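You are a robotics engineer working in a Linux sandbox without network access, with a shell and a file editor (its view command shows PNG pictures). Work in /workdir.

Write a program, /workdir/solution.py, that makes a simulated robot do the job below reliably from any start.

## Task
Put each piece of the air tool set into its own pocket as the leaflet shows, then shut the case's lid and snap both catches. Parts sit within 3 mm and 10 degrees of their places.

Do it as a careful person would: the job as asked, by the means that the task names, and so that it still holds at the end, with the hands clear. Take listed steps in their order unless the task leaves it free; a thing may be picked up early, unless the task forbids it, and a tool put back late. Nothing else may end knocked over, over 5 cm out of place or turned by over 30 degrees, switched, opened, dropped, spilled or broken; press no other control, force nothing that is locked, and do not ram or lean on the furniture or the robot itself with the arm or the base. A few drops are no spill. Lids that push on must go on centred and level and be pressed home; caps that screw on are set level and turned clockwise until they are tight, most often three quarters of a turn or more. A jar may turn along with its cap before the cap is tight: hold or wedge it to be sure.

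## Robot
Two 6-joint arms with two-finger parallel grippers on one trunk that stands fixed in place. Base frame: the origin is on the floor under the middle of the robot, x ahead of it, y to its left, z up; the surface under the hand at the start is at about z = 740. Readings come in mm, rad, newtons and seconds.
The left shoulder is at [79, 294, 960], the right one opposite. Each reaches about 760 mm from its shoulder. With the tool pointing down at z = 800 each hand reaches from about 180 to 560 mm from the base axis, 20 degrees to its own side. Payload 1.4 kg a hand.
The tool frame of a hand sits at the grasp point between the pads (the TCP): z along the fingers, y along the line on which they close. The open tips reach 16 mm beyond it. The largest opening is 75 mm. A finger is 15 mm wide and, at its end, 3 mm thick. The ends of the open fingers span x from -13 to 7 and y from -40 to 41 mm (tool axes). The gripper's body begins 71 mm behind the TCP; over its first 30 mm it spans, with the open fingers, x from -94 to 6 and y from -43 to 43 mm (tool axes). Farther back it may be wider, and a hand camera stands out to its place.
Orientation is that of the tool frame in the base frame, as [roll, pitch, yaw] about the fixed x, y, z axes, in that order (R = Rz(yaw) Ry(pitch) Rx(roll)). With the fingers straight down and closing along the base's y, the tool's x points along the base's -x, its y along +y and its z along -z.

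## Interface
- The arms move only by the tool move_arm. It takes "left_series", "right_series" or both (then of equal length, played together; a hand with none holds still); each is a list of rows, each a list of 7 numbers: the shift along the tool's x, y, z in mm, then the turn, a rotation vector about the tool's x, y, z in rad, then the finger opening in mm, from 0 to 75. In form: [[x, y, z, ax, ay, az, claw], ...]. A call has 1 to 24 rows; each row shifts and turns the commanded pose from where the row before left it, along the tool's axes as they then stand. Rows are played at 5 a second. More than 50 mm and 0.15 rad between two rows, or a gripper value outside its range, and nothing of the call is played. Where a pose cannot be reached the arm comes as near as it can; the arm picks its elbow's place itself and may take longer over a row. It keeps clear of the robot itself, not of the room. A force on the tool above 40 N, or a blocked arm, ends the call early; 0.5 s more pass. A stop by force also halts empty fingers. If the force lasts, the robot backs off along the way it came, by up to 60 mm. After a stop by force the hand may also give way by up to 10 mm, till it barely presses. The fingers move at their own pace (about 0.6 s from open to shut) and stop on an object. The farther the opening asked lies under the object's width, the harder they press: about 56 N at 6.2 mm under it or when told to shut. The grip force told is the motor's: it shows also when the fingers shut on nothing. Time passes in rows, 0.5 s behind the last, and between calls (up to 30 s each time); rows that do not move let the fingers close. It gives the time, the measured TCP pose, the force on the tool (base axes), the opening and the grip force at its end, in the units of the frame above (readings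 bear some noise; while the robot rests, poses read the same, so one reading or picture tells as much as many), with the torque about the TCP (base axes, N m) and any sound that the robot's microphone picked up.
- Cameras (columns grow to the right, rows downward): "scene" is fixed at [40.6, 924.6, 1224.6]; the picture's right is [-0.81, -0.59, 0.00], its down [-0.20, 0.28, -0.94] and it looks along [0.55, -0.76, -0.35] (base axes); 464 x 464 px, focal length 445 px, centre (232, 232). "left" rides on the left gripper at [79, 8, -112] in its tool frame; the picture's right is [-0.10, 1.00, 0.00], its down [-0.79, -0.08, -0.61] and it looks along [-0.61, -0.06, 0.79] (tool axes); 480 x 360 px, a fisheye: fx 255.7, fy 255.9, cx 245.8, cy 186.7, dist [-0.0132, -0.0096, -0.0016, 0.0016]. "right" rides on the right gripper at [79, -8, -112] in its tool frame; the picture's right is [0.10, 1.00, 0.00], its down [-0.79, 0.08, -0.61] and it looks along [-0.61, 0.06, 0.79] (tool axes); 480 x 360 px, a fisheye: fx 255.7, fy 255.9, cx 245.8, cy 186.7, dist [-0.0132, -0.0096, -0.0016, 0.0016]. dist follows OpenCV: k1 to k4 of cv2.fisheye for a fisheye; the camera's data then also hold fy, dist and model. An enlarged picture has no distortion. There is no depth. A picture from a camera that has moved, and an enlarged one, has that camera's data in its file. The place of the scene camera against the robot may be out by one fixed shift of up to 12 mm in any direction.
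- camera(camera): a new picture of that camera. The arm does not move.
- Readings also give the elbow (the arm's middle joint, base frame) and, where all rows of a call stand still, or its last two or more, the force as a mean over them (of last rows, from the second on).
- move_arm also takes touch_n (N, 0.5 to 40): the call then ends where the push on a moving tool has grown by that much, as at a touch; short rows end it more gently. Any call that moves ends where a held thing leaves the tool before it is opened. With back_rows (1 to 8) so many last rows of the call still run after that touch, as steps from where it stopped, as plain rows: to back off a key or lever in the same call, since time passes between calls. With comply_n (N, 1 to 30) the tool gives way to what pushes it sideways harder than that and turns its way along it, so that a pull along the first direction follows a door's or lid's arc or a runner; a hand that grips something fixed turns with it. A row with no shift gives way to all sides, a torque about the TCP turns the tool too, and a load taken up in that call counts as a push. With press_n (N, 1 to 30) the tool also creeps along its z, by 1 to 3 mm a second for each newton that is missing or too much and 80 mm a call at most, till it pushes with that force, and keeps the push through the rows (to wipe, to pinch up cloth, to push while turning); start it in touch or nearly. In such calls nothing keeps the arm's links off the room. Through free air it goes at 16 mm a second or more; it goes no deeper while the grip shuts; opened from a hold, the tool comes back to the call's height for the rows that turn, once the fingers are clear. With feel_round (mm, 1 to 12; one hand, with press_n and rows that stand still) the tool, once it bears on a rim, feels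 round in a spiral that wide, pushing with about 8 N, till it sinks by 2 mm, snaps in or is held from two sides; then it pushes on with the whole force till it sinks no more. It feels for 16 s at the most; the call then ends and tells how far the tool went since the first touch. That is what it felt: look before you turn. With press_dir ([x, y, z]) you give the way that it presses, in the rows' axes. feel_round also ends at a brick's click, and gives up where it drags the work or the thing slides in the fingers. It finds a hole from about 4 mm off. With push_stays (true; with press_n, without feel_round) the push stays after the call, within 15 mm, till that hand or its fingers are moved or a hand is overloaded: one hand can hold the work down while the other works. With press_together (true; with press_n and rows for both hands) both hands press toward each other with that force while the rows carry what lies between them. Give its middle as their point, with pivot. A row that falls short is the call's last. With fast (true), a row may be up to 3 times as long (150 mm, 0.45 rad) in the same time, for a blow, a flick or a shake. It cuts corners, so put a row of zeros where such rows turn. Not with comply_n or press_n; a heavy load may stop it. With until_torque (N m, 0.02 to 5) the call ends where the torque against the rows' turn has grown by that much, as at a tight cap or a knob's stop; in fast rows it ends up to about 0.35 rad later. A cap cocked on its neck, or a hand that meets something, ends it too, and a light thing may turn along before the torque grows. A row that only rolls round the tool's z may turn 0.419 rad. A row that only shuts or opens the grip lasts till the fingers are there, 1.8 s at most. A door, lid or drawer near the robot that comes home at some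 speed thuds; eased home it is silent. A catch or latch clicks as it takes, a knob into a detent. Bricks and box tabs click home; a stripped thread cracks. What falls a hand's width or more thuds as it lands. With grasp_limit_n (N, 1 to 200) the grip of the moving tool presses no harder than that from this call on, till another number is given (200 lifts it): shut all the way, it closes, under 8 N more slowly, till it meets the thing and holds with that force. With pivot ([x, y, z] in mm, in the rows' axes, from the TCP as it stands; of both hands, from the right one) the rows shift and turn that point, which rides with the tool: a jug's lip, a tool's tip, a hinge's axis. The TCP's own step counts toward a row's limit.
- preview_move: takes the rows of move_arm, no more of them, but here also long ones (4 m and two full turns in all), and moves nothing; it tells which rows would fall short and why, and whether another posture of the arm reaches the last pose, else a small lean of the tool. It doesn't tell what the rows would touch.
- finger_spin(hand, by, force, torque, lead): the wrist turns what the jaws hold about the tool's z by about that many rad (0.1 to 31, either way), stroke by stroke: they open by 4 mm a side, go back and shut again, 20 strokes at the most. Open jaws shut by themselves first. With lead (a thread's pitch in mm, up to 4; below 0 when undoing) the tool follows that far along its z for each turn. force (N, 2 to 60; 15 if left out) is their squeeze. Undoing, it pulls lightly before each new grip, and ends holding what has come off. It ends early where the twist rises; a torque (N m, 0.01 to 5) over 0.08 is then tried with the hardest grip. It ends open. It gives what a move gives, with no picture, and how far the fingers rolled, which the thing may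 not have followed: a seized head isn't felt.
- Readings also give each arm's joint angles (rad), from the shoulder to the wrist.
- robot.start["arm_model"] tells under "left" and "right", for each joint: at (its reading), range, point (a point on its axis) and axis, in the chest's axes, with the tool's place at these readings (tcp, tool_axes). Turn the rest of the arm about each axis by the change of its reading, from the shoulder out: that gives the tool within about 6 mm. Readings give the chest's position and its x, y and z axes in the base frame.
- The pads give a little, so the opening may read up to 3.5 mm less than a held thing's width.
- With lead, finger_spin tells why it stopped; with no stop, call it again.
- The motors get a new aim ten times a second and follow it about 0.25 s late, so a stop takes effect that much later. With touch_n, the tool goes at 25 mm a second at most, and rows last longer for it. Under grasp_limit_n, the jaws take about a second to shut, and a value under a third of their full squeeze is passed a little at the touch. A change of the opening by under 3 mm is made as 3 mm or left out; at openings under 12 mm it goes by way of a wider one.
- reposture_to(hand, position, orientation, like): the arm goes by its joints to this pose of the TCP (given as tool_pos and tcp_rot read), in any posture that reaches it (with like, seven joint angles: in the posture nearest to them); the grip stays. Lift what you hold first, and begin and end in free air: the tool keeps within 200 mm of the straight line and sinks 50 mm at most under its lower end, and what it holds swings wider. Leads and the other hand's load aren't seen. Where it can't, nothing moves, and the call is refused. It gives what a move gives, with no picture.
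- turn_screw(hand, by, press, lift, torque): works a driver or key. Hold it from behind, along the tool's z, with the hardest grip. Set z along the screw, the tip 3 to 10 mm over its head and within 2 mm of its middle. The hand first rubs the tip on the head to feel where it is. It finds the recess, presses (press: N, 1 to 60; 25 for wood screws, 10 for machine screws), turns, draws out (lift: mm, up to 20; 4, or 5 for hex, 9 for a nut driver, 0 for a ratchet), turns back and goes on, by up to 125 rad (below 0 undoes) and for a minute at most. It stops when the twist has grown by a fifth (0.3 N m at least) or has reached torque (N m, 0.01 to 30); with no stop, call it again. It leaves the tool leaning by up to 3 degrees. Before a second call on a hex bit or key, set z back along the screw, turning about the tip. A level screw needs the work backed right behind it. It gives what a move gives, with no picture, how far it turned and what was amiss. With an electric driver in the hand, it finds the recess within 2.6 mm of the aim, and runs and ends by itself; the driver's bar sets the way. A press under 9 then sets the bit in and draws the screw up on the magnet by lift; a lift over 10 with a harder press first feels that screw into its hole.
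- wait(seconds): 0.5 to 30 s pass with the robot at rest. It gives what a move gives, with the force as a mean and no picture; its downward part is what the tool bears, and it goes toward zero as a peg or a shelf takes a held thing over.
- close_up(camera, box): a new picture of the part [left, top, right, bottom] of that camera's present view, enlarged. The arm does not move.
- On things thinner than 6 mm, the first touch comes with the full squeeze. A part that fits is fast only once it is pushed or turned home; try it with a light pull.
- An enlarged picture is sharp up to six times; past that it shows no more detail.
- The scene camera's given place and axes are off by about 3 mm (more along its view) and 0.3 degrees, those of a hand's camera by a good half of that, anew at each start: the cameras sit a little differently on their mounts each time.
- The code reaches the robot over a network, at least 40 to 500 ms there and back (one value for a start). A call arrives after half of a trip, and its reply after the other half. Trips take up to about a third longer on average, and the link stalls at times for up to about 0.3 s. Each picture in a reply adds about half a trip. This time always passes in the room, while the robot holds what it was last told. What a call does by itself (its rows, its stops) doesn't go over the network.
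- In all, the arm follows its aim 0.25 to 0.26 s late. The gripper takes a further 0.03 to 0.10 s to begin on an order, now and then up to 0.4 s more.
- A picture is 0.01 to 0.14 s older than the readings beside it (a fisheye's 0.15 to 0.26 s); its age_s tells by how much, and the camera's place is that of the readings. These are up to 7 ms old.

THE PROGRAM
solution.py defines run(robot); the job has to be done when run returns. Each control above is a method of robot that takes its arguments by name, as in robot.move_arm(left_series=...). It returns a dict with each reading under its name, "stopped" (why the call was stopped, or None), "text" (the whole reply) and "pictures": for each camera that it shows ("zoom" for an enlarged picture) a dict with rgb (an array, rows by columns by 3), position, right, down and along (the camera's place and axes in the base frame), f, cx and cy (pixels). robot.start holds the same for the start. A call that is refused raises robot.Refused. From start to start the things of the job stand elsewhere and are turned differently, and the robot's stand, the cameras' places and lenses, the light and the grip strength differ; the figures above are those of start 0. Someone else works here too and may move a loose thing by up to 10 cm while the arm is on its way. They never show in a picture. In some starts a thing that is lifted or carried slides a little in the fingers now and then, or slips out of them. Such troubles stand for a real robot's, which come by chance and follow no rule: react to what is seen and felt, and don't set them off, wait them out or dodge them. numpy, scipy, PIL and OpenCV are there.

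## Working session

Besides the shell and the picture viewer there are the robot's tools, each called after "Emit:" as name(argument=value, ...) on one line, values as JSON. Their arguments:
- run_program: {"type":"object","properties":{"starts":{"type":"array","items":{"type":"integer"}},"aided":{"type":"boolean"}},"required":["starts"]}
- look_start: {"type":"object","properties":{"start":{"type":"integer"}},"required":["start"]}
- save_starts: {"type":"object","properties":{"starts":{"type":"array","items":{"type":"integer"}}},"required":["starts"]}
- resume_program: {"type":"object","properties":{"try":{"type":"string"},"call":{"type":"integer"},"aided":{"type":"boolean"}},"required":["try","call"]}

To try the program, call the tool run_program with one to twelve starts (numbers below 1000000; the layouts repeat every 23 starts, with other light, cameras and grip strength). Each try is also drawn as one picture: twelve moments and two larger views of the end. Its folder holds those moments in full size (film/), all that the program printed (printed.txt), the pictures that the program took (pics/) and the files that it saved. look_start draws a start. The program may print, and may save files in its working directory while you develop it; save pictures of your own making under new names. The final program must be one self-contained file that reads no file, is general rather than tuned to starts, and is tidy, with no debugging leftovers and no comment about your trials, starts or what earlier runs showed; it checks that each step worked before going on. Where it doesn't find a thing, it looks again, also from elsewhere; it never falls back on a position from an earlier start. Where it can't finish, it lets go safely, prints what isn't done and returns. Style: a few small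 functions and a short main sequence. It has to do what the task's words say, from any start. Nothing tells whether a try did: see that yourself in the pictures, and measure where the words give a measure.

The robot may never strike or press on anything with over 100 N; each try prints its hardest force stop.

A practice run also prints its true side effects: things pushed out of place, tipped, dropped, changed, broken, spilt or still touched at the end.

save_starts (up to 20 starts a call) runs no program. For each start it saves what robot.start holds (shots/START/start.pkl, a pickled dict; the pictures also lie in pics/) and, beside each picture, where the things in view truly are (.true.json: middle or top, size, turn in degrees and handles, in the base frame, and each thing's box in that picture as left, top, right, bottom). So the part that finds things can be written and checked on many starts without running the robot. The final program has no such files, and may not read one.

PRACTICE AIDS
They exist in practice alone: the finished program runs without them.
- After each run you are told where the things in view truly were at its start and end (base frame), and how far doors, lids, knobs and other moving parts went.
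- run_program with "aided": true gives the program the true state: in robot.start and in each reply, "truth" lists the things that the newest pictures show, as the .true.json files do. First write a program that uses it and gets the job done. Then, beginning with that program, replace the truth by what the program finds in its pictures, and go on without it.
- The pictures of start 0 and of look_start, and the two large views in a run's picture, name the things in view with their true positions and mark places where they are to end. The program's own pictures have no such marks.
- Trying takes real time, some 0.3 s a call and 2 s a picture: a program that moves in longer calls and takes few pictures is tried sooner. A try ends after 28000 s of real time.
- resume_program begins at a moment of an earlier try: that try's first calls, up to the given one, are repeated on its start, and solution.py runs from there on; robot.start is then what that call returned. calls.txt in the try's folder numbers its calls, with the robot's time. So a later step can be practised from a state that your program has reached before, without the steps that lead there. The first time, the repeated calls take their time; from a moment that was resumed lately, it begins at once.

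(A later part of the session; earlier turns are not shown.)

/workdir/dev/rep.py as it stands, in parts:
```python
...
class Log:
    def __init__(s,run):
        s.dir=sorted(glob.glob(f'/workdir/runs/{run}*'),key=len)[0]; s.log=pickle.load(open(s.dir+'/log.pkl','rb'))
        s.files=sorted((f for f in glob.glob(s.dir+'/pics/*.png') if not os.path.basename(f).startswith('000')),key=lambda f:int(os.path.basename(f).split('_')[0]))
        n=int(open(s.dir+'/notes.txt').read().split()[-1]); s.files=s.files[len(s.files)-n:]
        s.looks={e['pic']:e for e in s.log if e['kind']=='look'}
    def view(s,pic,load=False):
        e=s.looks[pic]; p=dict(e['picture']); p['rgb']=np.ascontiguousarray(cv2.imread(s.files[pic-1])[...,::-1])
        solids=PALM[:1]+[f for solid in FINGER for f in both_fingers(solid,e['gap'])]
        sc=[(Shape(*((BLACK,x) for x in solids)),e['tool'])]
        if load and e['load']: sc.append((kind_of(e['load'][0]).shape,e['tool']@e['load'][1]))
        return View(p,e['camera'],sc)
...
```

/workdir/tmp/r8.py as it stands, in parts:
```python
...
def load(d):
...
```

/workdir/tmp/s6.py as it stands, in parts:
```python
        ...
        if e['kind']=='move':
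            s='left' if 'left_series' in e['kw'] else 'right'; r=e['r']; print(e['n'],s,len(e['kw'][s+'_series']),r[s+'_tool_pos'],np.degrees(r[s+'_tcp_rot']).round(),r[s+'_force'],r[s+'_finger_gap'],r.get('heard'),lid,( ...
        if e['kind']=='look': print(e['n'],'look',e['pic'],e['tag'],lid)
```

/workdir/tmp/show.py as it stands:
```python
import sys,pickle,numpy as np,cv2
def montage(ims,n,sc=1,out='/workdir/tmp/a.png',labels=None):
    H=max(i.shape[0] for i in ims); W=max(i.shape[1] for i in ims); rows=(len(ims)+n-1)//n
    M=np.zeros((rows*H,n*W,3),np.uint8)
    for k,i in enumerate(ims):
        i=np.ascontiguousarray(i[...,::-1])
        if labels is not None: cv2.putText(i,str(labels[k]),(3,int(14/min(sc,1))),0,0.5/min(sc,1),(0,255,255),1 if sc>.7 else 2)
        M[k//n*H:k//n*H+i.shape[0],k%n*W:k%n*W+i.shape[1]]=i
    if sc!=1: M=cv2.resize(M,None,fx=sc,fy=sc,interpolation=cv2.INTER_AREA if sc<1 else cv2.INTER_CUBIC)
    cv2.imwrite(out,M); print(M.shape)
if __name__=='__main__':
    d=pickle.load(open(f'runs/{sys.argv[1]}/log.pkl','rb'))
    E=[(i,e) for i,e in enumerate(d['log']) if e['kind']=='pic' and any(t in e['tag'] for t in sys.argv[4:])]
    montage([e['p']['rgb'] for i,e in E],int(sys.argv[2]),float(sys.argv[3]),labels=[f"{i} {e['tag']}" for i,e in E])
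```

```bash
cd /workdir; cat src/d_arm.py; X="reply: None" W=330 ./n 066_start131 429 440
```

```text
# ---------------------------------------------------------------- arms

JOINT_RANGE = np.array([(-2.5, 2.9), (-1.45, 1.97), (0.42, 2.95), (-1.45, 1.45), (0.15, 3.0), (-1.98, 1.98)])
SAG = np.radians([0, 0.7, 0.5, 6, -4, 0])                       # bend of each joint per unit of gravity_load
BACKLASH = np.radians([0.155, 0.05, 0.02, 0.03, 0.05, 0.05])    # half the play between a motor and its link
DRAG = np.radians([0.31, 0.6, 0.45, 0.32, 0.26, 0.3])           # how far a moving link trails its command
LEVER = np.array([450, 450, 350, 240, 170, 70])                 # mm that a joint moves the load per radian
STRETCHED = 0.72                                                # with less bend the elbow is slow and erratic
WRIST = np.array([-44, 0, -166.3])                              # where the last two axes meet, in the tool frame


def gravity_load(q):
    forearm = q[1] + q[2] - np.pi / 2
    wrist = 0.153 * math.cos(forearm + q[3])
    elbow = wrist + 0.456 * math.cos(forearm) + 0.112 * math.sin(forearm)
    return np.array([0, elbow + 0.828 * math.sin(q[1]), elbow, wrist, -0.078 * math.cos(q[4]), 0])


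def camera_pose(picture):
    axes = np.c_[picture['right'], picture['down'], picture['along']]
    return pose(picture['position'], Rotation.from_matrix(axes).as_rotvec())


class Arm:
    """One arm with its gripper and camera. Joint angles q are true ones; only the motors' are read and commanded."""

    def __init__(self, robot, side):
        self.robot, self.side, self.sign = robot, side, 1 if side == 'left' else -1
        self.shoulder = np.array([60, 300 * self.sign, 960.0])
        self.lens = robot.start['pictures'][side]
        self.last_read = self.read_pose(robot.start)
        self.given_mount = inv(self.last_read) @ camera_pose(self.lens)
        self.errors = np.zeros(15)      # of the joints' zeros, of the camera's mount and of the readings' origin
        self.pinch = None               # where the camera sees the fingertips, in its own frame
        self.motors = self.inverse(self.last_read)
        self.command = self.motors.copy()
        self.play = np.zeros(6)
        self.gap, self.opening = robot.start[side + '_finger_gap'], 75.0
        self.load = None                # the part in the jaws
        self.grip = None                # its pose in the tool frame
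        self.grasp = None               # how it was taken
        self.sinks = 1.0                # how much too deep the fingers tend to go down on a part
        self.clicked = False            # whether the last move made a catch click

    def call(self, control, **arguments):
        try:
            return getattr(self.robot, control)(**arguments)
        except self.robot.Refused as refusal:
            raise Trouble(f'the robot refused a call: {refusal}') from refusal

    def read_pose(self, reply):
        return pose(reply[self.side + '_tool_pos'],
                    Rotation.from_euler('xyz', reply[self.side + '_tcp_rot']).as_rotvec())

    def note(self, reply):
        self.last_read, self.gap = self.read_pose(reply), reply[self.side + '_finger_gap']
        before, self.motors = self.motors, self.inverse(pose(self.shift) @ self.last_read)
        self.play = np.clip(self.play - (self.motors - before), -BACKLASH, BACKLASH)

    def frames(self, q):
        """Frames of the elbow, the wrist and the tool."""
        shoulder = pose(self.base, Z * -self.sign * q[0]) @ pose(X * 20, Y * q[1])
        elbow = shoulder @ pose(Z * 264, Y * (q[2] - np.pi / 2))
        wrist = elbow @ pose((245, 0, 60), Y * (q[3] - np.pi / 2))
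        flange = wrist @ pose(Z * -74, X * self.sign * (q[4] - np.pi / 2)) @ pose(turn=Z * self.sign * q[5])
        return elbow, wrist, flange @ turned(Y, 180) @ pose(-WRIST)

    def forward(self, q):
        return self.frames(q)[2]

    def inverse(self, T):
        """The joint angles of a tool pose, whatever their ranges; the arm is stretched where it falls short."""
        x, y, z = (apply(T, WRIST) - self.base).tolist()
        azimuth = math.atan2(y, x)
        R = (pose(turn=(0, 0, -azimuth)) @ T).tolist()
        pitch, roll, spin = math.atan2(-R[0][2], -R[2][2]), math.asin(R[1][2]), math.atan2(-R[1][0], R[1][1])
        out, up = math.hypot(x, y) - 20 + 74 * math.sin(pitch), z + 74 * math.cos(pitch)
        upper, lower = 264, math.hypot(245, 60)
        bend = math.acos(min(max((out ** 2 + up ** 2 - upper ** 2 - lower ** 2) / (2 * upper * lower), -1), 1))
        shoulder = math.atan2(out, up) - math.atan2(lower * math.sin(bend), upper + lower * math.cos(bend))
        elbow = bend + math.atan2(60, 245)
        return np.array([-self.sign * azimuth, shoulder, elbow, pitch + math.pi - shoulder - elbow,
                         math.pi / 2 + self.sign * roll, self.sign * spin])

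    def motors_for(self, q):
        return q - self.errors[:6] - SAG * gravity_load(q)

    def reading(self, q):
        """The tool pose that is read at joint angles."""
        return pose(-self.shift) @ self.forward(self.motors_for(q))

    def elbow(self, T):
        """The elbow's angle at a tool pose, with or without the shift of the readings, whichever is straighter."""
        return min(self.inverse(T)[2], self.inverse(pose(self.shift) @ T)[2])

    def room(self, q):
        """The least angle that any joint has left before its stop or the arm's full stretch."""
        motors = self.motors_for(q)
        return min(*(motors - JOINT_RANGE[:, 0]), *(JOINT_RANGE[:, 1] - motors), q[2] - JOINT_RANGE[2, 0])

    @property
    def shift(self):
        return self.errors[12:]

    @property
    def base(self):
        return self.shoulder + self.shift

    @property
    def bent(self):
        """The joint angles but for the errors of their zeros."""
        return self.motors + self.play + SAG * gravity_load(self.motors + self.errors[:6])

    @property
    def q(self):
        return self.bent + self.errors[:6]

    @property
    def tool(self):
        return self.forward(self.q)

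    @property
    def mount(self):
        return self.given_mount @ pose(self.errors[6:9], self.errors[9:12])

    def give_up_aim(self, reply):
        """After a row fell short, let the command be the measured pose, as it is after other stops. Gives why."""
        with contextlib.suppress(Trouble):
            self.call('reposture_to', hand=self.side, position=reply[self.side + '_tool_pos'],
                      orientation=reply[self.side + '_tcp_rot'], like=reply[self.side + '_joint angles'])
        return 'a pose is out of reach'

    def run(self, commands, still=0, **options):
        """Play commanded motor angles, one a row. Gives why the move stopped early, or None."""
        rows = []
        for a, b in itertools.pairwise(map(self.forward, (self.command, *commands))):
            count = int(max(norm(twist(inv(a) @ b).reshape(2, 3), axis=1) / (48, 0.14))) + 1
            rows += [twist(inv(blend(a, b, i / count)) @ blend(a, b, (i + 1) / count)) for i in range(count)]
        rows += [np.zeros(6)] * (still + 5 if still and commands and commands[-1][2] < STRETCHED else still)
        self.clicked = False
        for first in range(0, len(rows), 24):
            series = [[*map(float, row), float(self.opening)] for row in rows[first:first + 24]]
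            reply = self.call('move_arm', **{self.side + '_series': series}, **options)
            stopped = reply['stopped'] or ('out of reach' in reply['text'] and self.give_up_aim(reply))
            self.clicked |= 'click' in str(reply.get('heard'))
            if stopped:
                break
        self.note(reply)
        self.command = self.motors.copy() if stopped else [self.command, *commands][-1]
        if self.load and (self.gap < max(self.grasp.width - 7, 3) or 'left the tool' in str(stopped)):
            part, self.load = self.load, None
            part.pose = self.tool @ self.grip
            raise Trouble(f'the {part.kind.name} slipped out of the jaws')
        return stopped

    def follow(self, path, pace=35, **options):
        """Go through joint angles with a gentle start and end, in rows of at most pace mm that lead the friction."""
        path = [self.q, *path]
        fine = np.vstack([np.linspace(a, b, 8, endpoint=False) for a, b in zip(path, path[1:])] + path[-1:])
        steps = np.array([twist(inv(a) @ b) for a, b in itertools.pairwise(map(self.forward, fine))])
        run = np.r_[0, np.cumsum(np.maximum(norm(steps[:, :3], axis=1), norm(steps[:, 3:], axis=1) * 320) / pace)]
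        rows = np.arange(int(run[-1]) + 3)
        marks = np.cumsum(np.minimum(np.minimum(rows, rows[::-1]) + 1, 3))
        commands, last, lead = [], path[0], self.command - self.motors_for(path[0])
        for q in np.array([np.interp(marks * run[-1] / marks[-1], run, joint) for joint in fine.T]).T:
            last, lead = q, np.clip(lead + 3 * (q - last), -DRAG, DRAG)
            commands.append(self.motors_for(q) + lead)
        return self.run(commands, **options)

    def line(self, T, pace=15, **options):
        """Move the tool straight to a pose."""
        n = int(distance(self.tool, T) / 15) + 1
        return self.follow([self.inverse(blend(self.tool, T, (i + 1) / n)) for i in range(n)], pace, **options)

    def lower(self, T, **options):
        """Come down slowly onto a pose; where the readings then show a miss, rise and aim off by it.

        The options hold for the first descent only, since friction in turning round feels like a touch.
        """
        aim, tolerance = T, 2 if self.elbow(T) > STRETCHED - 0.1 else 5
        for _ in range(3):
            stopped = self.follow([self.inverse(raised(aim, 10)), self.inverse(aim)], 2.2, still=1, **options)
            if stopped or distance(self.tool, T) < tolerance:
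                break
            aim, options = pose(0.8 * (T - self.tool)[:3, 3]) @ aim, {}
        return stopped

    def nudge(self, shift, turn=(0, 0, 0)):
        """Shift the command rather than the aim, so that small steps add up until the friction gives."""
        return self.run([self.command + self.inverse(pose(shift) @ self.tool @ pose(turn=turn)) - self.q], still=2)

    def jaws(self, opening, **options):
        self.opening = float(np.clip(opening, 0, 75))
        return self.run([], still=3, **options)

    def screens(self):
        """The gripper and its load, as things that block the camera's view."""
        solids = PALM[:1] + [finger for solid in FINGER for finger in both_fingers(solid, self.gap)]
        screens = [(Shape(*((BLACK, solid) for solid in solids)), self.tool)]
        return screens + ([(self.load.kind.shape, self.tool @ self.grip)] if self.load else [])

    def box(self, point, radius):
        """The square of the camera's picture that holds a ball."""
        whole = View(self.lens, self.tool @ self.mount)
        half = np.clip(self.lens['f'] * np.arctan2(radius, norm(point - whole.eye)), 30, 150)
        middle = np.clip(whole.project(point), half, whole.size - half)
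        return [int(v) for v in np.r_[middle - half, middle + half]]

    def look(self, point=None, radius=0):
        """A picture taken with the arm at rest: of the whole view, or enlarged round a point."""
        for _ in range(4):
            if radius:
                picture = self.call('close_up', camera=self.side, box=self.box(point, radius))['pictures']['zoom']
            else:
                picture = self.call('camera', camera=self.side)['pictures'][self.side]
            if distance(camera_pose(picture), self.last_read @ self.given_mount) < 1.8:
                break
            self.note(self.call('wait', seconds=1))
        return View(picture, self.tool @ self.mount, self.screens())
[429] again pic 177 hex reducer (array([0.1, 1. , 0. ]), 0)
[429] PICK hex reducer right [ 405.1 -245.4 755. ] z0 0.00 yaw 21 pitch -15 tilt 0 w 20.60 t 906.80
[434] reply: stopped in row 6 (right hand): the held thing left the tool; the commanded pose is now the measured one ['stopped in row 6 (right hand): the held thing left the tool; the commanded pose is now the measured one']
[434] >> Setback: the hex reducer slipped out of the jaws.
[439] RELOCATE pic 180 right met 0.86 [404.8 -46.8] -0.20 lid 108.00 [108.0]
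```

```bash
cd /workdir; cat src/e_plan.py src/g_grasp.py
```

```text
# ---------------------------------------------------------------- the workplace, and ways through it

CHANCE = np.random.default_rng(0)
BODY = [((-200, -400, 0), (166, 400, 850)), ((-200, -400, 0), (30, 400, 1100)),
        ((-200, 225, 0), (125, 375, 1020)), ((-200, -375, 0), (125, -225, 1020))]


@dataclass
class Site:
    """What is known of the workplace."""
    arms: list
    case: np.ndarray = None
    home: np.ndarray = None     # where the case stood at first
    drawn: float = 0        # how far it has been drawn from there toward the robot
    steep: bool = False     # whether the hand on the lid points down, as it has to for sliding the case
    lid: float = LID_OPEN
    holder: Arm = None      # the arm that holds the lid
    tab_miss: np.ndarray = 0    # how far that arm has to aim off at the open lid's tab
    loose: list = field(default_factory=list)
    packed: list = field(default_factory=list)
    handled: list = field(default_factory=list)     # their last poses tell where to look for a missing one
    standing: list = field(default_factory=list)    # spots where the table is known to bear
    stalls: int = 0         # how often a part was gone for since the last one was packed

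    def whim(self):
        """A random cost, which grows while the work makes no headway so that other ways get tried."""
        return np.clip(self.stalls - 2, 0, 4) * CHANCE.uniform(-1, 1)

    def other(self, arm):
        return self.arms[arm is self.arms[0]]

    def free_arms(self):
        return [arm for arm in self.arms if arm is not self.holder]

    def nearest_arm(self, point):
        return min(self.free_arms(), key=lambda arm: norm(arm.base - point))

    def counts(self):
        """How many of each kind are still to lie about."""
        taken = [part.kind for part in self.packed + [arm.load for arm in self.arms] if part]
        return {kind: len(kind.seats) - taken.count(kind) for kind in KINDS}

    def missing(self, kind):
        return self.counts()[kind] - sum(part.kind is kind for part in self.loose)

    def free_seats(self, kind):
        taken = [part.seat for part in self.packed if part.kind is kind]
        return [seat for seat in kind.seats if all(distance(seat, other) > 9 for other in taken)]

    def floor(self, point):
        """The height of the table or the foam below a point."""
        x, y, _ = apply(inv(self.case), point)
        return self.case[2, 3] if -90 < x < 100 and abs(y) < 146 else TABLE

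    def on_case(self, part):
        return not part.stands and self.floor(part.middle) > TABLE

    def move_case(self, case):
        self.case = case
        for part in self.packed:
            part.pose = case @ part.seat

    def supposing(self, drawn, **changes):
        """A copy to plan with, in which the case is drawn that far."""
        case = self.case if drawn == self.drawn else self.home @ pose(X * -drawn)
        packed = [replace(part, pose=case @ part.seat) for part in self.packed]
        return replace(self, case=case, drawn=drawn, steep=self.steep or drawn > 0, packed=packed, **changes)

    def tab_pose(self, angle):
        """The tool pose that pinches the ends of the lid's tab, so that it can pivot between the pads."""
        shut = np.interp(self.case[0, 3], (400, 490), (-12, -50))       # steep near the robot's body
        shut = max(shut, -20) if self.steep else shut
        pitch = np.interp(angle, (0, 15, 70, LID_OPEN), (shut, shut - 8, -70, -78))
        tab = apply(self.case @ lid_frame(angle), TAB) + self.tab_miss * angle / LID_OPEN
        return hand(tab, heading(self.case), pitch) @ pose((1, 0, -10.5))

    def boxes(self, arm, skip=()):
        """What an arm has to keep off, as (inverse pose, middle, half size). skip holds parts, 'table', 'idle arm'."""
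        near = arm.inverse(hand((320, 100 * arm.sign, 790), 0, -35))
        body = arm.forward(near) @ inv(arm.reading(near))       # the robot guards it by its readings
        lid, other = self.case @ lid_frame(self.lid), self.other(arm)
        boxes = [*((body, *box) for box in BODY), (self.case, (-87, -142, -FOAM_HEIGHT), (96, 142, 0)),
                 (lid, LID.low, LID.high), (lid, (-199, -26, 11), (-177, 26, 19))]
        boxes += [(self.case @ catch, *box) for catch in CATCHES
                  for box in (((-33, -16, 0), (0, 16, 24)), ((-6, -21, -9), (6, 21, 6)))]
        if 'table' not in skip:
            boxes += [(pose(), (-999, -999, 0), (1999, 999, TABLE))]
        if 'idle arm' not in skip or other is self.holder:
            q = other.inverse(self.tab_pose(self.lid)) if other is self.holder else other.q
            elbow, wrist, tool = other.frames(q)
            boxes += [(elbow, (-60, -50, -50), (290, 50, 105)), (wrist, (-50, -45, -115), (100, 45, 45)),
                      (tool, (-100, -55, -200), (105, 55, -60)), (tool, (-60, -50, -60), (8, 50, 16))]
        for part in self.loose + self.packed:
            if part not in skip:
                boxes += [(part.pose, *box) for box in part.kind.boxes]
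        frames, lows, highs = map(np.array, zip(*boxes))
        return inv(frames), (lows + highs) / 2, (highs - lows) / 2


def gap_to(boxes, points, radii=0):
    """The least distance from balls to boxes; below zero where they overlap."""
    frames, middles, halves = boxes
    centre = (points.min(0) + points.max(0)) / 2
    rough = np.max(abs(frames[:, :3, :3] @ centre + frames[:, :3, 3] - middles) - halves, 1)
    least, reach = 99.0, np.max(norm(points - centre, axis=1) + radii)
    for i in np.argsort(rough):
        if rough[i] - reach < least:
            out = abs(apply(frames[i], points) - middles[i]) - halves[i]
            least = min(least, np.min(norm(np.maximum(out, 0), axis=1) + np.minimum(out.max(1), 0) - radii))
    return least


def clearance(arm, q, boxes, gap, load=None):
    """Room round the arm and its load (points in the tool frame), with more asked for the bulky links."""
    elbow, wrist, tool = arm.frames(q)
    forearm = apply(elbow, [(x, 0, 60) for x in range(40, 250, 40)])
    upper_arm, all_but_body = np.linspace(arm.base, elbow[:3, 3], 6), [column[len(BODY):] for column in boxes]
    room = min(gap_to(boxes, apply(tool, np.vstack(both_fingers(FINGER_SKIN, gap)))), gap_to(boxes, forearm, 48),
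               gap_to(all_but_body, upper_arm, np.array([55] * 5 + [68])),
               gap_to(boxes, apply(tool, PALM_SKIN), 3), gap_to(boxes, apply(wrist, WRIST_SKIN), 6))
    return room if load is None else min(room, gap_to(boxes, apply(tool, load)))


def stride(a, b):
    return norm((a - b) * LEVER)


def sidestep(arm, q, toward, chance):
    """Random joint angles near a posture, mostly above it and nearer to the shoulder and to another posture."""
    T, size = arm.forward(q), chance.uniform(15, 110)
    shift = size * (0.8 * Z + 0.3 * unit(arm.base - T[:3, 3]) + chance.normal(0, 0.45, 3))
    q = arm.inverse(pose(shift) @ T @ pose(turn=chance.normal(0, size / 1500, 3)))
    q[2] = max(q[2], STRETCHED)
    return np.clip(q + (toward - q) * chance.uniform() ** 4 / 2, JOINT_RANGE[:, 0] + 0.1, JOINT_RANGE[:, 1] - 0.1)


def route(site, arm, goal, margin):
    """A free way to joint angles, or None. The room kept grows from what each end has up to the margin."""
    boxes, chance = site.boxes(arm), np.random.default_rng(0)
    load = apply(arm.grip, arm.load.kind.skin) if arm.load else None
    room = lambda q: clearance(arm, q, boxes, max(arm.gap, arm.opening), load)
    ends = [(q, room(q) - 1) for q in (arm.q, goal)]
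    safe = lambda q: room(q) >= min(margin, *(spare + margin / 250 * stride(q, end) for end, spare in ends))
    free = lambda a, b: all(map(safe, chance.permutation(np.linspace(a, b, int(stride(a, b) / margin) + 3))))
    trees, way = ([[arm.q]], [[goal]]), [arm.q, goal]
    for count in range(0 if free(*way) else 500):
        tree, other = trees[count % 2], trees[1 - count % 2]
        branch = tree[int(len(tree) * chance.uniform() ** 0.7)]
        q = sidestep(arm, branch[-1], other[0][0], chance)
        if free(branch[-1], q):
            tree.append(branch + [q])
            nearest = sorted(other, key=lambda twig: stride(twig[-1], q) + chance.uniform(0, 200))[0]
            if free(q, nearest[-1]):
                way = (tree[-1] + nearest[::-1])[::-1 if count % 2 else 1]
                break
        way = None
    for skip in (3, 2, 1, 1) if way else ():
        for i in range(len(way) - skip - 2, -1, -1):
            if i + skip + 1 < len(way) and free(way[i], way[i + skip + 1]):
                del way[i + 1:i + skip + 1]
    return way and way[1:]


def check(stopped):
    if stopped:
        raise Trouble(f'an arm was stopped: {stopped}')


def park_pose(arm):
    return hand((190, 500 * arm.sign, 1000), 50 * arm.sign, -12)


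def park(site, arm):
    if arm is not site.holder and distance(arm.tool, park_pose(arm)) > 60:
        travel(site, arm, park_pose(arm), park_other=False)


def travel(site, arm, T, park_other=True):
    """Take the tool to a pose through free air, with the other arm out of the way."""
    if park_other:
        park(site, site.other(arm))
    for margin, pace in ((25, 35), (10, 15)):
        path = route(site, arm, arm.inverse(T), margin)
        if path:
            check(arm.follow(path, pace, still=1))
            arm.command = arm.command + 0.25 * (arm.q - path[-1])       # the command is never read, only inferred
            return
    raise Trouble(f'no free way for the {arm.side} arm')


def viewpoint(arm, point, yaw, pitch, range_):
    """A tool pose from which the camera sees a point at that range, clear of the fingers."""
    T = hand((0, 0, 0), yaw, pitch)
    return pose(point - apply(T, arm.mount[:3, 3] + range_ * unit(np.array([-0.3, 0, 1])))) @ T


def can_stand(site, arm, T, margin):
    q = arm.inverse(T)
    return (arm.room(q) > 0.06 and arm.elbow(T) > STRETCHED
            and clearance(arm, q, site.boxes(arm, ['idle arm']), 75) > margin)


def face(site, arm, point, turn, pitch, range_):
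    """Go to look at a point, as nearly as can be from that turn round it. Gives whether there is such a place."""
    turns = *np.linspace(turn, 0, 4), 25, -25, 50, -50
    for margin, turn, lean, more in itertools.product((30, 12), turns, (0, 8, 16, 30), (0, 60, 120)):
        T = viewpoint(arm, point, azimuth(arm, point) + turn * arm.sign, pitch - lean, range_ + more)
        if can_stand(site, arm, T, margin):
            travel(site, arm, T)
            return True
    return False


def azimuth(arm, point):
    return np.degrees(np.arctan2(point[1] - arm.base[1], point[0] - arm.base[0]))


# ---------------------------------------------------------------- finding the case and calibrating on it

def search_case(site):
    """Look for the case from where the hands are, then from other places."""
    for spot in (None, (450, 0), (450, 200), (450, -200)):
        for arm in site.arms:
            if spot:
                arm.follow([arm.inverse(hand((300, spot[1] / 2 + 220 * arm.sign, 1040), -25 * arm.sign, -15))])
            view = arm.look()
            rough = spot_case(view, pose((480, 0, TABLE + FOAM_HEIGHT)), (220, 280), range(-24, 25, 4),
                              (0.88, 0.94, 1, 1.06, 1.12))
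            case, met = fit_case(view, rough, (12, 8, 5, 3, 2, 1.5, 1))
            if met > 0.7:
                return levelled(case)
    raise Trouble('the case was not found')


def lid_angle(site, arm):
    """How far an open lid stands up, from where its red tab shows; its hinge can hold it short of the stop."""
    middle = apply(site.case, (100, 0, 150))
    if not face(site, arm, middle, -25, -45, 280):
        return LID_OPEN
    view = arm.look(middle, 130)
    red = ramp(np.log((view.rgb[..., 0] + 8) / (view.rgb[..., 1] + 8)), 0.3, 0.7)

    def redness(angle, ys):
        pixels = view.project(apply(site.case @ lid_frame(angle), block((-190, -185, -180), ys, [15])))
        return map_coordinates(red, pixels.T[::-1], order=1).mean()

    merit, angle = max((redness(a, range(-22, 23, 4)) - redness(a, (-55, -40, 40, 55)) / 2, a)
                       for a in np.arange(LID_OPEN, 45, -0.5))
    return angle if merit > 0.55 and angle < 98 else LID_OPEN


def relocate_case(site, arm):
    """Look at the case from above and note where it now stands and how far its lid is open."""
    for turn, pitch, range_ in ((0, -10, 360), (30, -20, 420), (-20, 0, 320)):
        middle = site.case[:3, 3]
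        for radius, reach in ((165, 15), (300, 130)) if face(site, arm, middle, turn, pitch, range_) else ():
            view = arm.look(middle, radius)
            rough = spot_case(view, site.case, (reach, reach), range(-reach // 12 * 3, reach // 4 + 3, 3), [1])
            view.screens += [(part.kind.shape, rough @ part.seat) for part in site.packed]
            case, met = fit_case(view, rough, (6, 4, 2, 1, 0.7))
            shut = met > 0.35 and foam_brightness(view, case) < 1.05
            if (shut or met > 0.65) and abs(case[2, 3] - middle[2]) < 7 and tilt(case) < 1.6:
                site.move_case(levelled(case))
                site.lid = 0 if shut else lid_angle(site, arm)
                return
    raise Trouble('the case was not found again')


def levelled(case):
    return pose((*case[:2, 3], TABLE + FOAM_HEIGHT)) @ turned(Z, heading(case))


def sight_fingers(arm):
    """Note where the fingertips lie before the hand's camera, if they stand out well enough."""
    backs = Shape(*((BLACK, finger) for solid in FINGER for finger in both_fingers(solid, arm.gap + 1.5)))
    view = arm.look(apply(arm.tool, (20, 0, 45)), 65)
    seen, met = fit(View(view.picture, view.camera), backs, arm.tool, (3, 3, 3, 0.05, 0.05, 0.05), (5, *SPANS))
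    if met > 0.85:
        arm.pinch = apply(inv(view.camera) @ seen, PINCH)


def solve_errors(site, sightings):
    """Fit both arms' errors and the case's place to sightings: (arm, its bent angles, its camera in the case).

    Gives the sightings that agree with the fit.
    """
    spread = np.tile(np.r_[np.radians([1, 1, 1, 3, 3, 3]), 1.2, 1.2, 3, np.radians([0.25] * 3), 15, 15, 5], 2)
    first = site.case

    def misses(x):
        site.arms[0].errors, site.arms[1].errors = (x[:30] * spread).reshape(2, 15)
        site.case = first @ pose((x[30], x[31], 0), Z * x[32] / 100)
        rows = []
        for arm, bent, camera in sightings:
            tool = arm.forward(q := bent + arm.errors[:6])
            rows += [twist(inv(tool) @ site.case @ camera @ inv(arm.mount)) * (2, 2, 2, 450, 450, 450),
                     (tool - arm.reading(q))[:3, 3] / 25]       # the fingertips lie near where they are read
        rows += [4 * (apply(arm.mount, arm.pinch) - PINCH) for arm in site.arms if arm.pinch is not None]
        return np.concatenate([*rows, x[:30], x[30:] / 30])

    start = np.r_[np.ravel([arm.errors for arm in site.arms]) / spread, 0, 0, 0]
    left = misses(least_squares(misses, start, loss='soft_l1', f_scale=2, max_nfev=15).x)
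    return [sighting for i, sighting in enumerate(sightings) if norm(left[9 * i:9 * i + 6]) < 15]


def calibrate(site):
    """Find the case, and learn from views of it in many postures where the hands and cameras truly are."""
    site.case, sightings = search_case(site), []
    for arm in site.arms:
        seen = len(sightings)
        for turn, pitch, range_, aside in ((0, -10, 360, 0), (50, -15, 300, 40), (75, 5, 260, -40), (15, -40, 330, -70),
                                           (0, 10, 230, 80), (-45, 0, 250, -50), (-70, -15, 300, 60),
                                           (-20, -35, 250, 0), (25, -15, 210, -60), (0, -25, 440, 0)):
            middle = apply(site.case, (-20, aside * arm.sign, 0))
            stands = (viewpoint(arm, middle, azimuth(arm, middle) + turn * arm.sign * share, pitch - lean, range_)
                      for share in (1, 0.7, 0.4) for lean in (0, 15, 30))
            T = next((T for T in stands if can_stand(site, arm, T, 45)), None)
            if T is None:
                continue
            travel(site, arm, T)
            if arm.pinch is None:
                sight_fingers(arm)
            view = arm.look(site.case[:3, 3], 165)
            rough = spot_case(view, site.case, (50, 50), (-6, -3, 0, 3, 6), (0.94, 1, 1.06))
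            case, met = fit_case(view, rough, (8, 5, 3, 2, 1, 0.7))
            if met > 0.7:
                sightings.append((arm, arm.bent, inv(case) @ view.camera))
                solve_errors(site, sightings)
        if len(sightings) - seen < 4:
            raise Trouble(f'the {arm.side} hand could not be calibrated')
    solve_errors(site, solve_errors(site, sightings))
    site.home = site.case


# ---------------------------------------------------------------- planning a grasp

PITCH_COSTS = {0: 0, -15: 0.3, -28: 1, 15: 1.2, -37: 2, -44: 3, 25: 3, -50: 4, 32: 5,
               **{pitch: -0.5 * pitch - 21.5 for pitch in (*np.arange(-53, -62, -1.5), *np.arange(-62, -67, -0.7))}}
EASY = 9                            # the highest cost of a transfer that is fine enough for a pocket

# Where a part can be taken, the best first: into its pocket, or onto the table with a lean. A fussy way ends only
# where the next step is easy.
POCKET = 'pocket'
WAYS = [POCKET, *itertools.product((0, 90, 180), (True, False))]


def lowest_tip(T, gap):
    return np.min(FINGER[0] @ (T[2, :3] * (1, 0, 1)) - (FINGER[0][:, 1] + gap / 2) * abs(T[2, 1])) + T[2, 3]


@dataclass(eq=False)
class Grasp:
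    arm: Arm
    kind: Kind
    hold: np.ndarray    # the tool's pose in the part's frame
    width: float
    opening: float
    margin: float = 0.5     # the room that the hand keeps when it puts the part down

    def lift(self, place):
        """How far the hand has to rise from the part at a place for the fingertips to be well clear of it."""
        return apply(place, self.kind.shape.points)[:, 2].max() - lowest_tip(place @ self.hold, 0) + 22

    def above(self, place):
        return raised(place @ self.hold, self.lift(place))


def strain(arm, T):
    """How awkward it is for an arm to go down to a pose; infinite where it cannot."""
    belly = np.min(BULK @ T[2, :3]) + T[2, 3] - TABLE
    if belly < 0.5 or arm.room(q := arm.inverse(T)) < 0.03:
        return np.inf
    room, elbow = min(arm.room(q), arm.room(arm.inverse(raised(T, 58)))), arm.elbow(T)
    posture = 4 * max(0.9 - elbow, 0) + 30 * max(STRETCHED - elbow, 0) + 0.3 * (abs(q[5]) + abs(q[4] - np.pi / 2))
    return 0.15 / room + posture + max(9 - belly, 0) if room > 0.03 else np.inf


def grasps(site, part):
    """The (cost, grasp) within reach for a part where it lies, the easiest first."""
    options, floor = [], max(apply(part.pose, part.kind.shape.points)[:, 2].min(), site.floor(part.middle) - 1.5)
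    for frame, width, opening, cost in part.kind.grips:
        contact = part.pose @ frame @ pose(Z * 5)
        roll = np.degrees(np.arcsin(np.clip(contact[2, 0], -1, 1)))
        for side, (pitch, extra) in itertools.product((1, -1) if abs(roll) < 35 else (), PITCH_COSTS.items()):
            pinch = PINCH + 3 * Z * ramp(-pitch, 64, 65.5)      # at the end of the reach, the very tips serve
            T = hand(contact[:3, 3], heading(contact) + 90 * side, pitch, -roll * side) @ pose(-pinch)
            T = raised(T, contact[2, 3] - 5 - lowest_tip(T, 0))
            short = max(floor + 3 - lowest_tip(T, opening), 0)
            T = raised(T, short)
            options += [(cost + extra + abs(roll) / 10 + short + strain(arm, T) + site.whim(),
                         Grasp(arm, part.kind, inv(part.pose) @ T, width, opening))
                        for arm in site.free_arms() if short < 4.5]
    return sorted((option for option in options if option[0] < np.inf), key=merit_of)


def can_lower(site, part, grasp, place, margin):
    """Whether the hand is clear of everything on its way down to the part at a place."""
    arm, T, boxes = grasp.arm, place @ grasp.hold, site.boxes(grasp.arm, [part, 'idle arm', 'table'])
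    return all(clearance(arm, arm.inverse(raised(T, up)), boxes, grasp.opening) > need
               for up, need in ((0, margin), (12, margin + 2), (grasp.lift(place), margin + 6)))


def can_take(site, part, grasp, give=0):
    fingers = apply(grasp.hold, np.vstack(both_fingers(FINGER_SKIN, grasp.opening)))
    margin = (2 if part.stands else 0.5) - give
    return part.kind.shape.apart(fingers) > 2 and can_lower(site, part, grasp, part.pose, margin)


def best_place(site, part, grasp, places, limit, suits=lambda place: True):
    """The easiest (cost, place) under the limit at which a grasp can put a part down, or None."""
    options = [(extra + 1.5 * strain(grasp.arm, place @ grasp.hold), place) for extra, place in places]
    options = sorted((option for option in options if option[0] < limit), key=merit_of)
    return next((o for o in options if can_lower(site, part, grasp, o[1], grasp.margin) and suits(o[1])), None)


def pocket_places(site, grasp):
    """The (cost, pose) of a part as deep in a free pocket of its kind as the fingers can take it."""
    kind, tips = grasp.kind, lowest_tip(grasp.hold, grasp.opening)
    seat = raised(site.case @ site.free_seats(kind)[0], max(kind.depth + 0.8 - tips, 0))
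    grazing = max(180 - tilt(grasp.hold) - 38, 0) / 5       # a low camera sees the foam's pattern badly
    return [(grazing, seat @ turned(Z, yaw)) for yaw in np.arange(0, 360, kind.period or 20) if tips > 3.8]


def table_spots(site, part, arm, boxes):
    """The (cost, frame) of free spots of the table near an arm, in all headings."""
    bearing = np.vstack([apply(site.case, TRAY.points)[:, :2], *site.standing])
    low, high = bearing.min(0) + max(part.kind.radius - 35, 0), bearing.max(0)
    grid = block(np.arange(max(low[0], 280), min(high[0], 570), 45), np.arange(30, 520, 55) * arm.sign, [TABLE])
    crowding = lambda spot: 6 * np.exp(-gap_to(boxes, spot[None] + Z * 10, part.kind.radius) / 30)
    spots = [(norm(spot - part.middle) / 200 + crowding(spot) + site.whim() / 2, spot)
             for spot in grid if low[1] < spot[1] < high[1]]
    return [(cost, pose(spot) @ turned(Z, yaw))
            for cost, spot in sorted(spots, key=merit_of)[:6] for yaw in range(0, 360, 30)]


def table_chooser(site, part, lean, fussy):
    later = site.supposing(0, lid=LID_OPEN, holder=None, loose=[other for other in site.loose if other is not part])
    states = site, later, later.supposing(FULL_DRAW)
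    each = (state.boxes(site.free_arms()[0], [part, 'idle arm', 'table']) for state in states)
    kind, boxes, known = part.kind, [np.concatenate(column) for column in zip(*each)], {}
    spots = {arm: table_spots(later, part, arm, boxes) for arm in site.free_arms()}
    slants = not lean and (part.lean or not fussy) and kind.shape.high[2] < 25      # a flat part settles by itself
    angles = (0, 15, -15, 30, -30) if slants else (90, -90) if lean == 90 else (lean,)

    def suits(place):
        moved = laid_down(kind, place, 45)
        key = (*moved.middle.round(), *moved.pose[:2, 2].round(1), round(heading(moved.pose)) % (kind.period or 1))
        if key not in known:
            known[key] = gap_to(boxes, apply(place, kind.skin)) > 12 and (
                not fussy or best_grasp(later, moved, (lean - 90, False) if lean else POCKET, EASY - 2))
        return known[key]

    def choose(grasp, limit):
        across = heading(grasp.hold @ turned(Z, 90)) if lean or part.lean or slants else 0
        stances = [(abs(abs(angle) - lean) / 7, kind.resting(turned(X, angle) @ turned(Z, -across)))
                   for angle in angles]
        places = [(cost + extra, spot @ stance) for cost, spot in spots[grasp.arm] for extra, stance in stances]
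        return best_place(site, part, grasp, places, limit, suits)

    return choose


def chooser(site, part, way):
    """A function that gives, for a grasp and a limit, the best (cost, place) at the end of a way, or None."""
    if way == POCKET:
        return lambda grasp, limit: best_place(site, part, grasp, pocket_places(site, grasp), limit)
    return table_chooser(site, part, *way)


def best_grasp(site, part, way, easy=EASY):
    """The easiest grasp that takes a part along a way, or None."""
    lean, limit = (0, easy) if way == POCKET else (way[0], np.inf)
    if not 0 <= part.lean - lean <= (0 if way == POCKET else 90):
        return None
    best, choose = None, chooser(site, part, way)
    for cost, grasp in grasps(site, part):
        option = cost + 0.5 < limit and can_take(site, part, grasp) and choose(grasp, limit - cost)
        if option:
            best, limit = grasp, cost + option[0] - 0.5
    return best
```

```bash
cd /workdir; ./py - <<'E'
from rep import *
L=Log('066_start131')
for e in L.log:
    if e['kind']=='move' and (429<=e['n']<=447 or 670<=e['n']<=680) and 'right_series' in e['kw']:
        r=e['r']; print(e['n'],len(e['kw']['right_series']),'cmd',e['kw']['right_series'][-1][6],'gap',r['right_finger_gap'],'F',r['right_grip_force'],r['right_tool_pos'],r['stopped'],r.get('heard'))
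ims=[cv2.resize(L.view(p).picture['rgb'],(480,480)) for p in (178,179,181,182)]
montage(ims,4)
E
grep -a -l "slipped out" runs/0[4-6]*/printed.txt | wc -l
```

```text
430 4 cmd 33.6 gap 33.1 F 0.0 [401.5, -250.3, 801.7] None None
432 21 cmd 33.6 gap 33.1 F 0.1 [402.4, -250.3, 764.4] None None
433 3 cmd 0.0 gap 19.8 F 36.1 [402.5, -250.7, 764.4] None None
434 6 cmd 0.0 gap 11.5 F 31.1 [402.9, -249.2, 781.6] stopped in row 6 (right hand): the held thing left the tool; the commanded pose is now the measured one None
435 9 cmd 0.0 gap 11.5 F 31.1 [401.8, -249.4, 829.3] None None
436 11 cmd 0.0 gap 11.5 F 30.7 [343.6, -79.1, 989.1] None None
438 10 cmd 0.0 gap 11.5 F 30.1 [431.0, -134.8, 1024.2] None None
440 19 cmd 0.0 gap 11.8 F 32.0 [375.7, -213.8, 845.6] None None
442 12 cmd 0.0 gap 11.8 F 31.6 [408.5, -239.6, 858.1] None None
444 12 cmd 0.0 gap 11.8 F 31.2 [374.1, -277.9, 848.3] None None
446 12 cmd 0.0 gap 11.8 F 31.5 [381.9, -242.2, 922.3] None None
671 19 cmd 0.0 gap 11.7 F 30.3 [540.0, -528.5, 851.6] None None
673 11 cmd 0.0 gap 11.7 F 31.5 [525.0, -553.6, 861.3] None None
675 11 cmd 0.0 gap 11.7 F 31.0 [500.0, -578.6, 852.3] None None
677 13 cmd 48.6 gap 48.8 F 0.0 [539.3, -571.1, 863.0] None None
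679 24 cmd 48.6 gap 48.8 F 0.2 [546.6, -521.1, 851.7] None None
680 2 cmd 48.6 gap 48.8 F 0.1 [547.6, -520.7, 855.1] None None
(480, 1920, 3)
28
```

View /workdir/tmp/a.png

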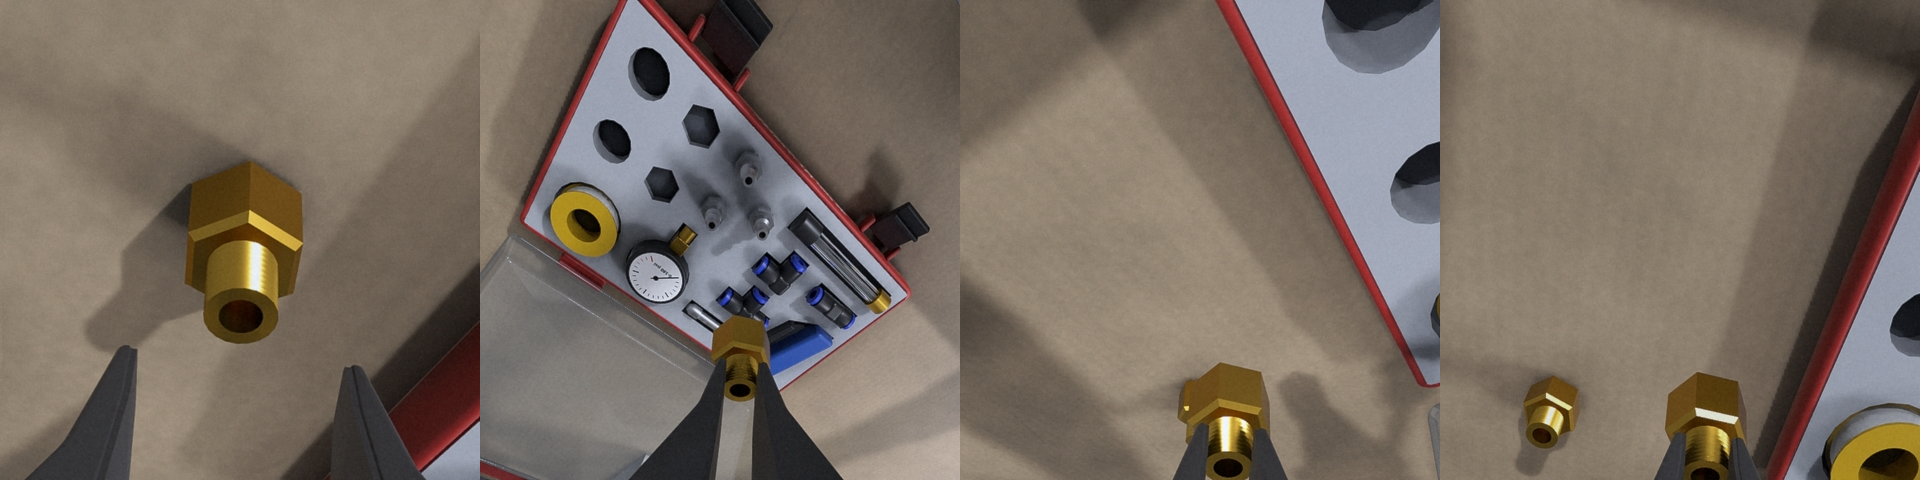

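```bash
cd /workdir; ./py - <<'E'
from rep import *
for d in sorted(glob.glob('runs/0[3-6]*')):
    if not os.path.exists(d+'/log.pkl') or not os.path.exists(d+'/notes.txt'): continue
    lines=[l for l in open(d+'/notes.txt',errors='ignore') if 'slipped out' in l and '>>' in l]
    if not lines: continue
    try: log=pickle.load(open(d+'/log.pkl','rb'))
    except Exception: continue
    mv=[e for e in log if e['kind']=='move']
    for l in lines:
        n=int(l[1:l.index(']')]); i=next((i for i,e in enumerate(mv) if e['n']==n),None)
        if i is None: continue
        side='left' if 'left_series' in mv[i]['kw'] else 'right'
        seq=[e for e in mv[i-1:i+12] if side+'_series' in e['kw']][:4]
        print(d[5:],l.split('the ')[1][:14],[(e['r'][side+'_finger_gap'],round(e['r'][side+'_grip_force'])) for e in seq],str(mv[i]['r']['stopped'])[15:60],mv[i]['r'].get('heard'))
E
```

```text
030_start19 dial gauge sli [(47.3, 36), (5.0, 0), (0.0, 21), (0.0, 21)] 8 (right hand): the held thing left the tool; None
033_start10 blow gun slipp [(21.1, 34), (0.0, 45), (0.0, 44), (0.0, 44)] 3 (left hand): the held thing left the tool;  None
036_start28 blow gun slipp [(22.4, 33), (0.0, 42), (0.0, 42), (0.0, 42)] 5 (left hand): the held thing left the tool;  None
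036_start34 blow gun slipp [(22.3, 37), (0.0, 41), (0.0, 41), (0.0, 41)] 3 (left hand): the held thing left the tool;  None
051_start46 dial gauge sli [(48.0, 33), (14.4, 0), (0.0, 0), (0.0, 0)] 6 (right hand): the held thing left the tool; None
051_start46 dial gauge sli [(48.0, 33), (17.2, 0), (0.0, 42), (0.0, 43)] 7 (right hand): the held thing left the tool; None
051_start52 tire chuck sli [(11.5, 38), (0.0, 30), (0.0, 30), (0.0, 30)] 5 (left hand): the held thing left the tool;  None
051_start53 tire chuck sli [(11.5, 34), (0.0, 16), (0.0, 16), (0.0, 16)] 5 (left hand): the held thing left the tool;  None
053_start76 tee connector  [(31.3, 37), (7.9, 0), (0.0, 44), (0.0, 45)] 6 (left hand): the held thing left the tool;  None
053_start76 dial gauge sli [(47.5, 35), (0.0, 0), (0.0, 0), (0.0, 0)] 15 (right hand): the held thing left the tool thud
053_start84 steel nipple s [(15.6, 38), (0.0, 33), (0.0, 33), (0.0, 33)] 11 (right hand): the held thing left the tool None
053_start84 hex reducer sl [(19.8, 36), (0.0, 0), (0.0, 0), (0.0, 0)] 4 (right hand): the held thing left the tool; None
053_start87 hex reducer sl [(11.8, 37), (0.0, 0), (0.0, 0), (0.0, 0)] 5 (right hand): the held thing left the tool; None
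053_start88 quick coupler  [(24.0, 36), (0.0, 41), (0.0, 41), (0.0, 41)] 6 (right hand): the held thing left the tool; None
053_start90 steel nipple s [(15.2, 37), (0.0, 33), (0.0, 33), (0.0, 32)] 6 (right hand): the held thing left the tool; thud
055_start27 quick coupler  [(24.1, 36), (0.0, 41), (0.0, 41), (0.0, 40)] 6 (right hand): the held thing left the tool; None
055_start27 quick coupler  [(24.1, 36), (0.0, 41), (0.0, 41), (0.0, 41)] 4 (right hand): the held thing left the tool; None
055_start62 blow gun slipp [(22.3, 33), (0.0, 17), (0.0, 16), (0.0, 16)] 4 (left hand): the held thing left the tool;  None
055_start87 blow gun slipp [(22.1, 37), (0.0, 42), (0.0, 42), (0.0, 42)] 12 (left hand): the held thing left the tool; None
061_start74 dial gauge sli [(47.7, 33), (22.2, 0), (0.0, 42), (0.0, 42)] 6 (right hand): the held thing left the tool; None
061_start79 blow gun slipp [(21.8, 38), (0.0, 22), (0.0, 23), (0.0, 22)] 6 (left hand): the held thing left the tool;  None
061_start91 tire chuck sli [(10.1, 33), (0.0, 22), (0.0, 22), (0.0, 22)] 3 (left hand): the held thing left the tool;  None
063_start105 blow gun slipp [(22.3, 37), (0.0, 41), (0.0, 40), (0.0, 41)] 8 (left hand): the held thing left the tool;  None
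063_start105 quick coupler  [(24.2, 36), (0.0, 41), (0.0, 41), (0.0, 41)] 5 (right hand): the held thing left the tool; None
063_start106 quick coupler  [(23.6, 34), (0.0, 0), (0.0, 0), (0.0, 0)] 13 (right hand): the held thing left the tool None
063_start111 dial gauge sli [(47.4, 37), (0.0, 0), (0.0, 0), (0.0, 0)] 6 (right hand): the held thing left the tool; None
063_start93 hex reducer sl [(19.9, 36), (0.0, 6), (0.0, 6), (0.0, 6)] 4 (right hand): the held thing left the tool; None
066_start123 tire chuck sli [(11.5, 38), (0.0, 32), (0.0, 31), (0.0, 31)] 6 (left hand): the held thing left the tool;  None
066_start128 blow gun slipp [(22.3, 37), (0.0, 28), (0.0, 28), (0.0, 28)] 6 (left hand): the held thing left the tool;  None
066_start131 hex reducer sl [(19.8, 36), (11.5, 31), (11.5, 31), (11.5, 31)] 6 (right hand): the held thing left the tool; None
066_start134 hex reducer sl [(19.8, 36), (0.0, 8), (0.0, 8), (0.0, 9)] 5 (left hand): the held thing left the tool;  None
067_start121 tire chuck sli [(11.5, 36), (0.0, 25), (0.0, 25), (0.0, 25)] 7 (left hand): the held thing left the tool;  None
067_start121 dial gauge sli [(47.7, 36), (12.7, 0), (0.0, 15), (0.0, 15)] 7 (right hand): the held thing left the tool; None
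```

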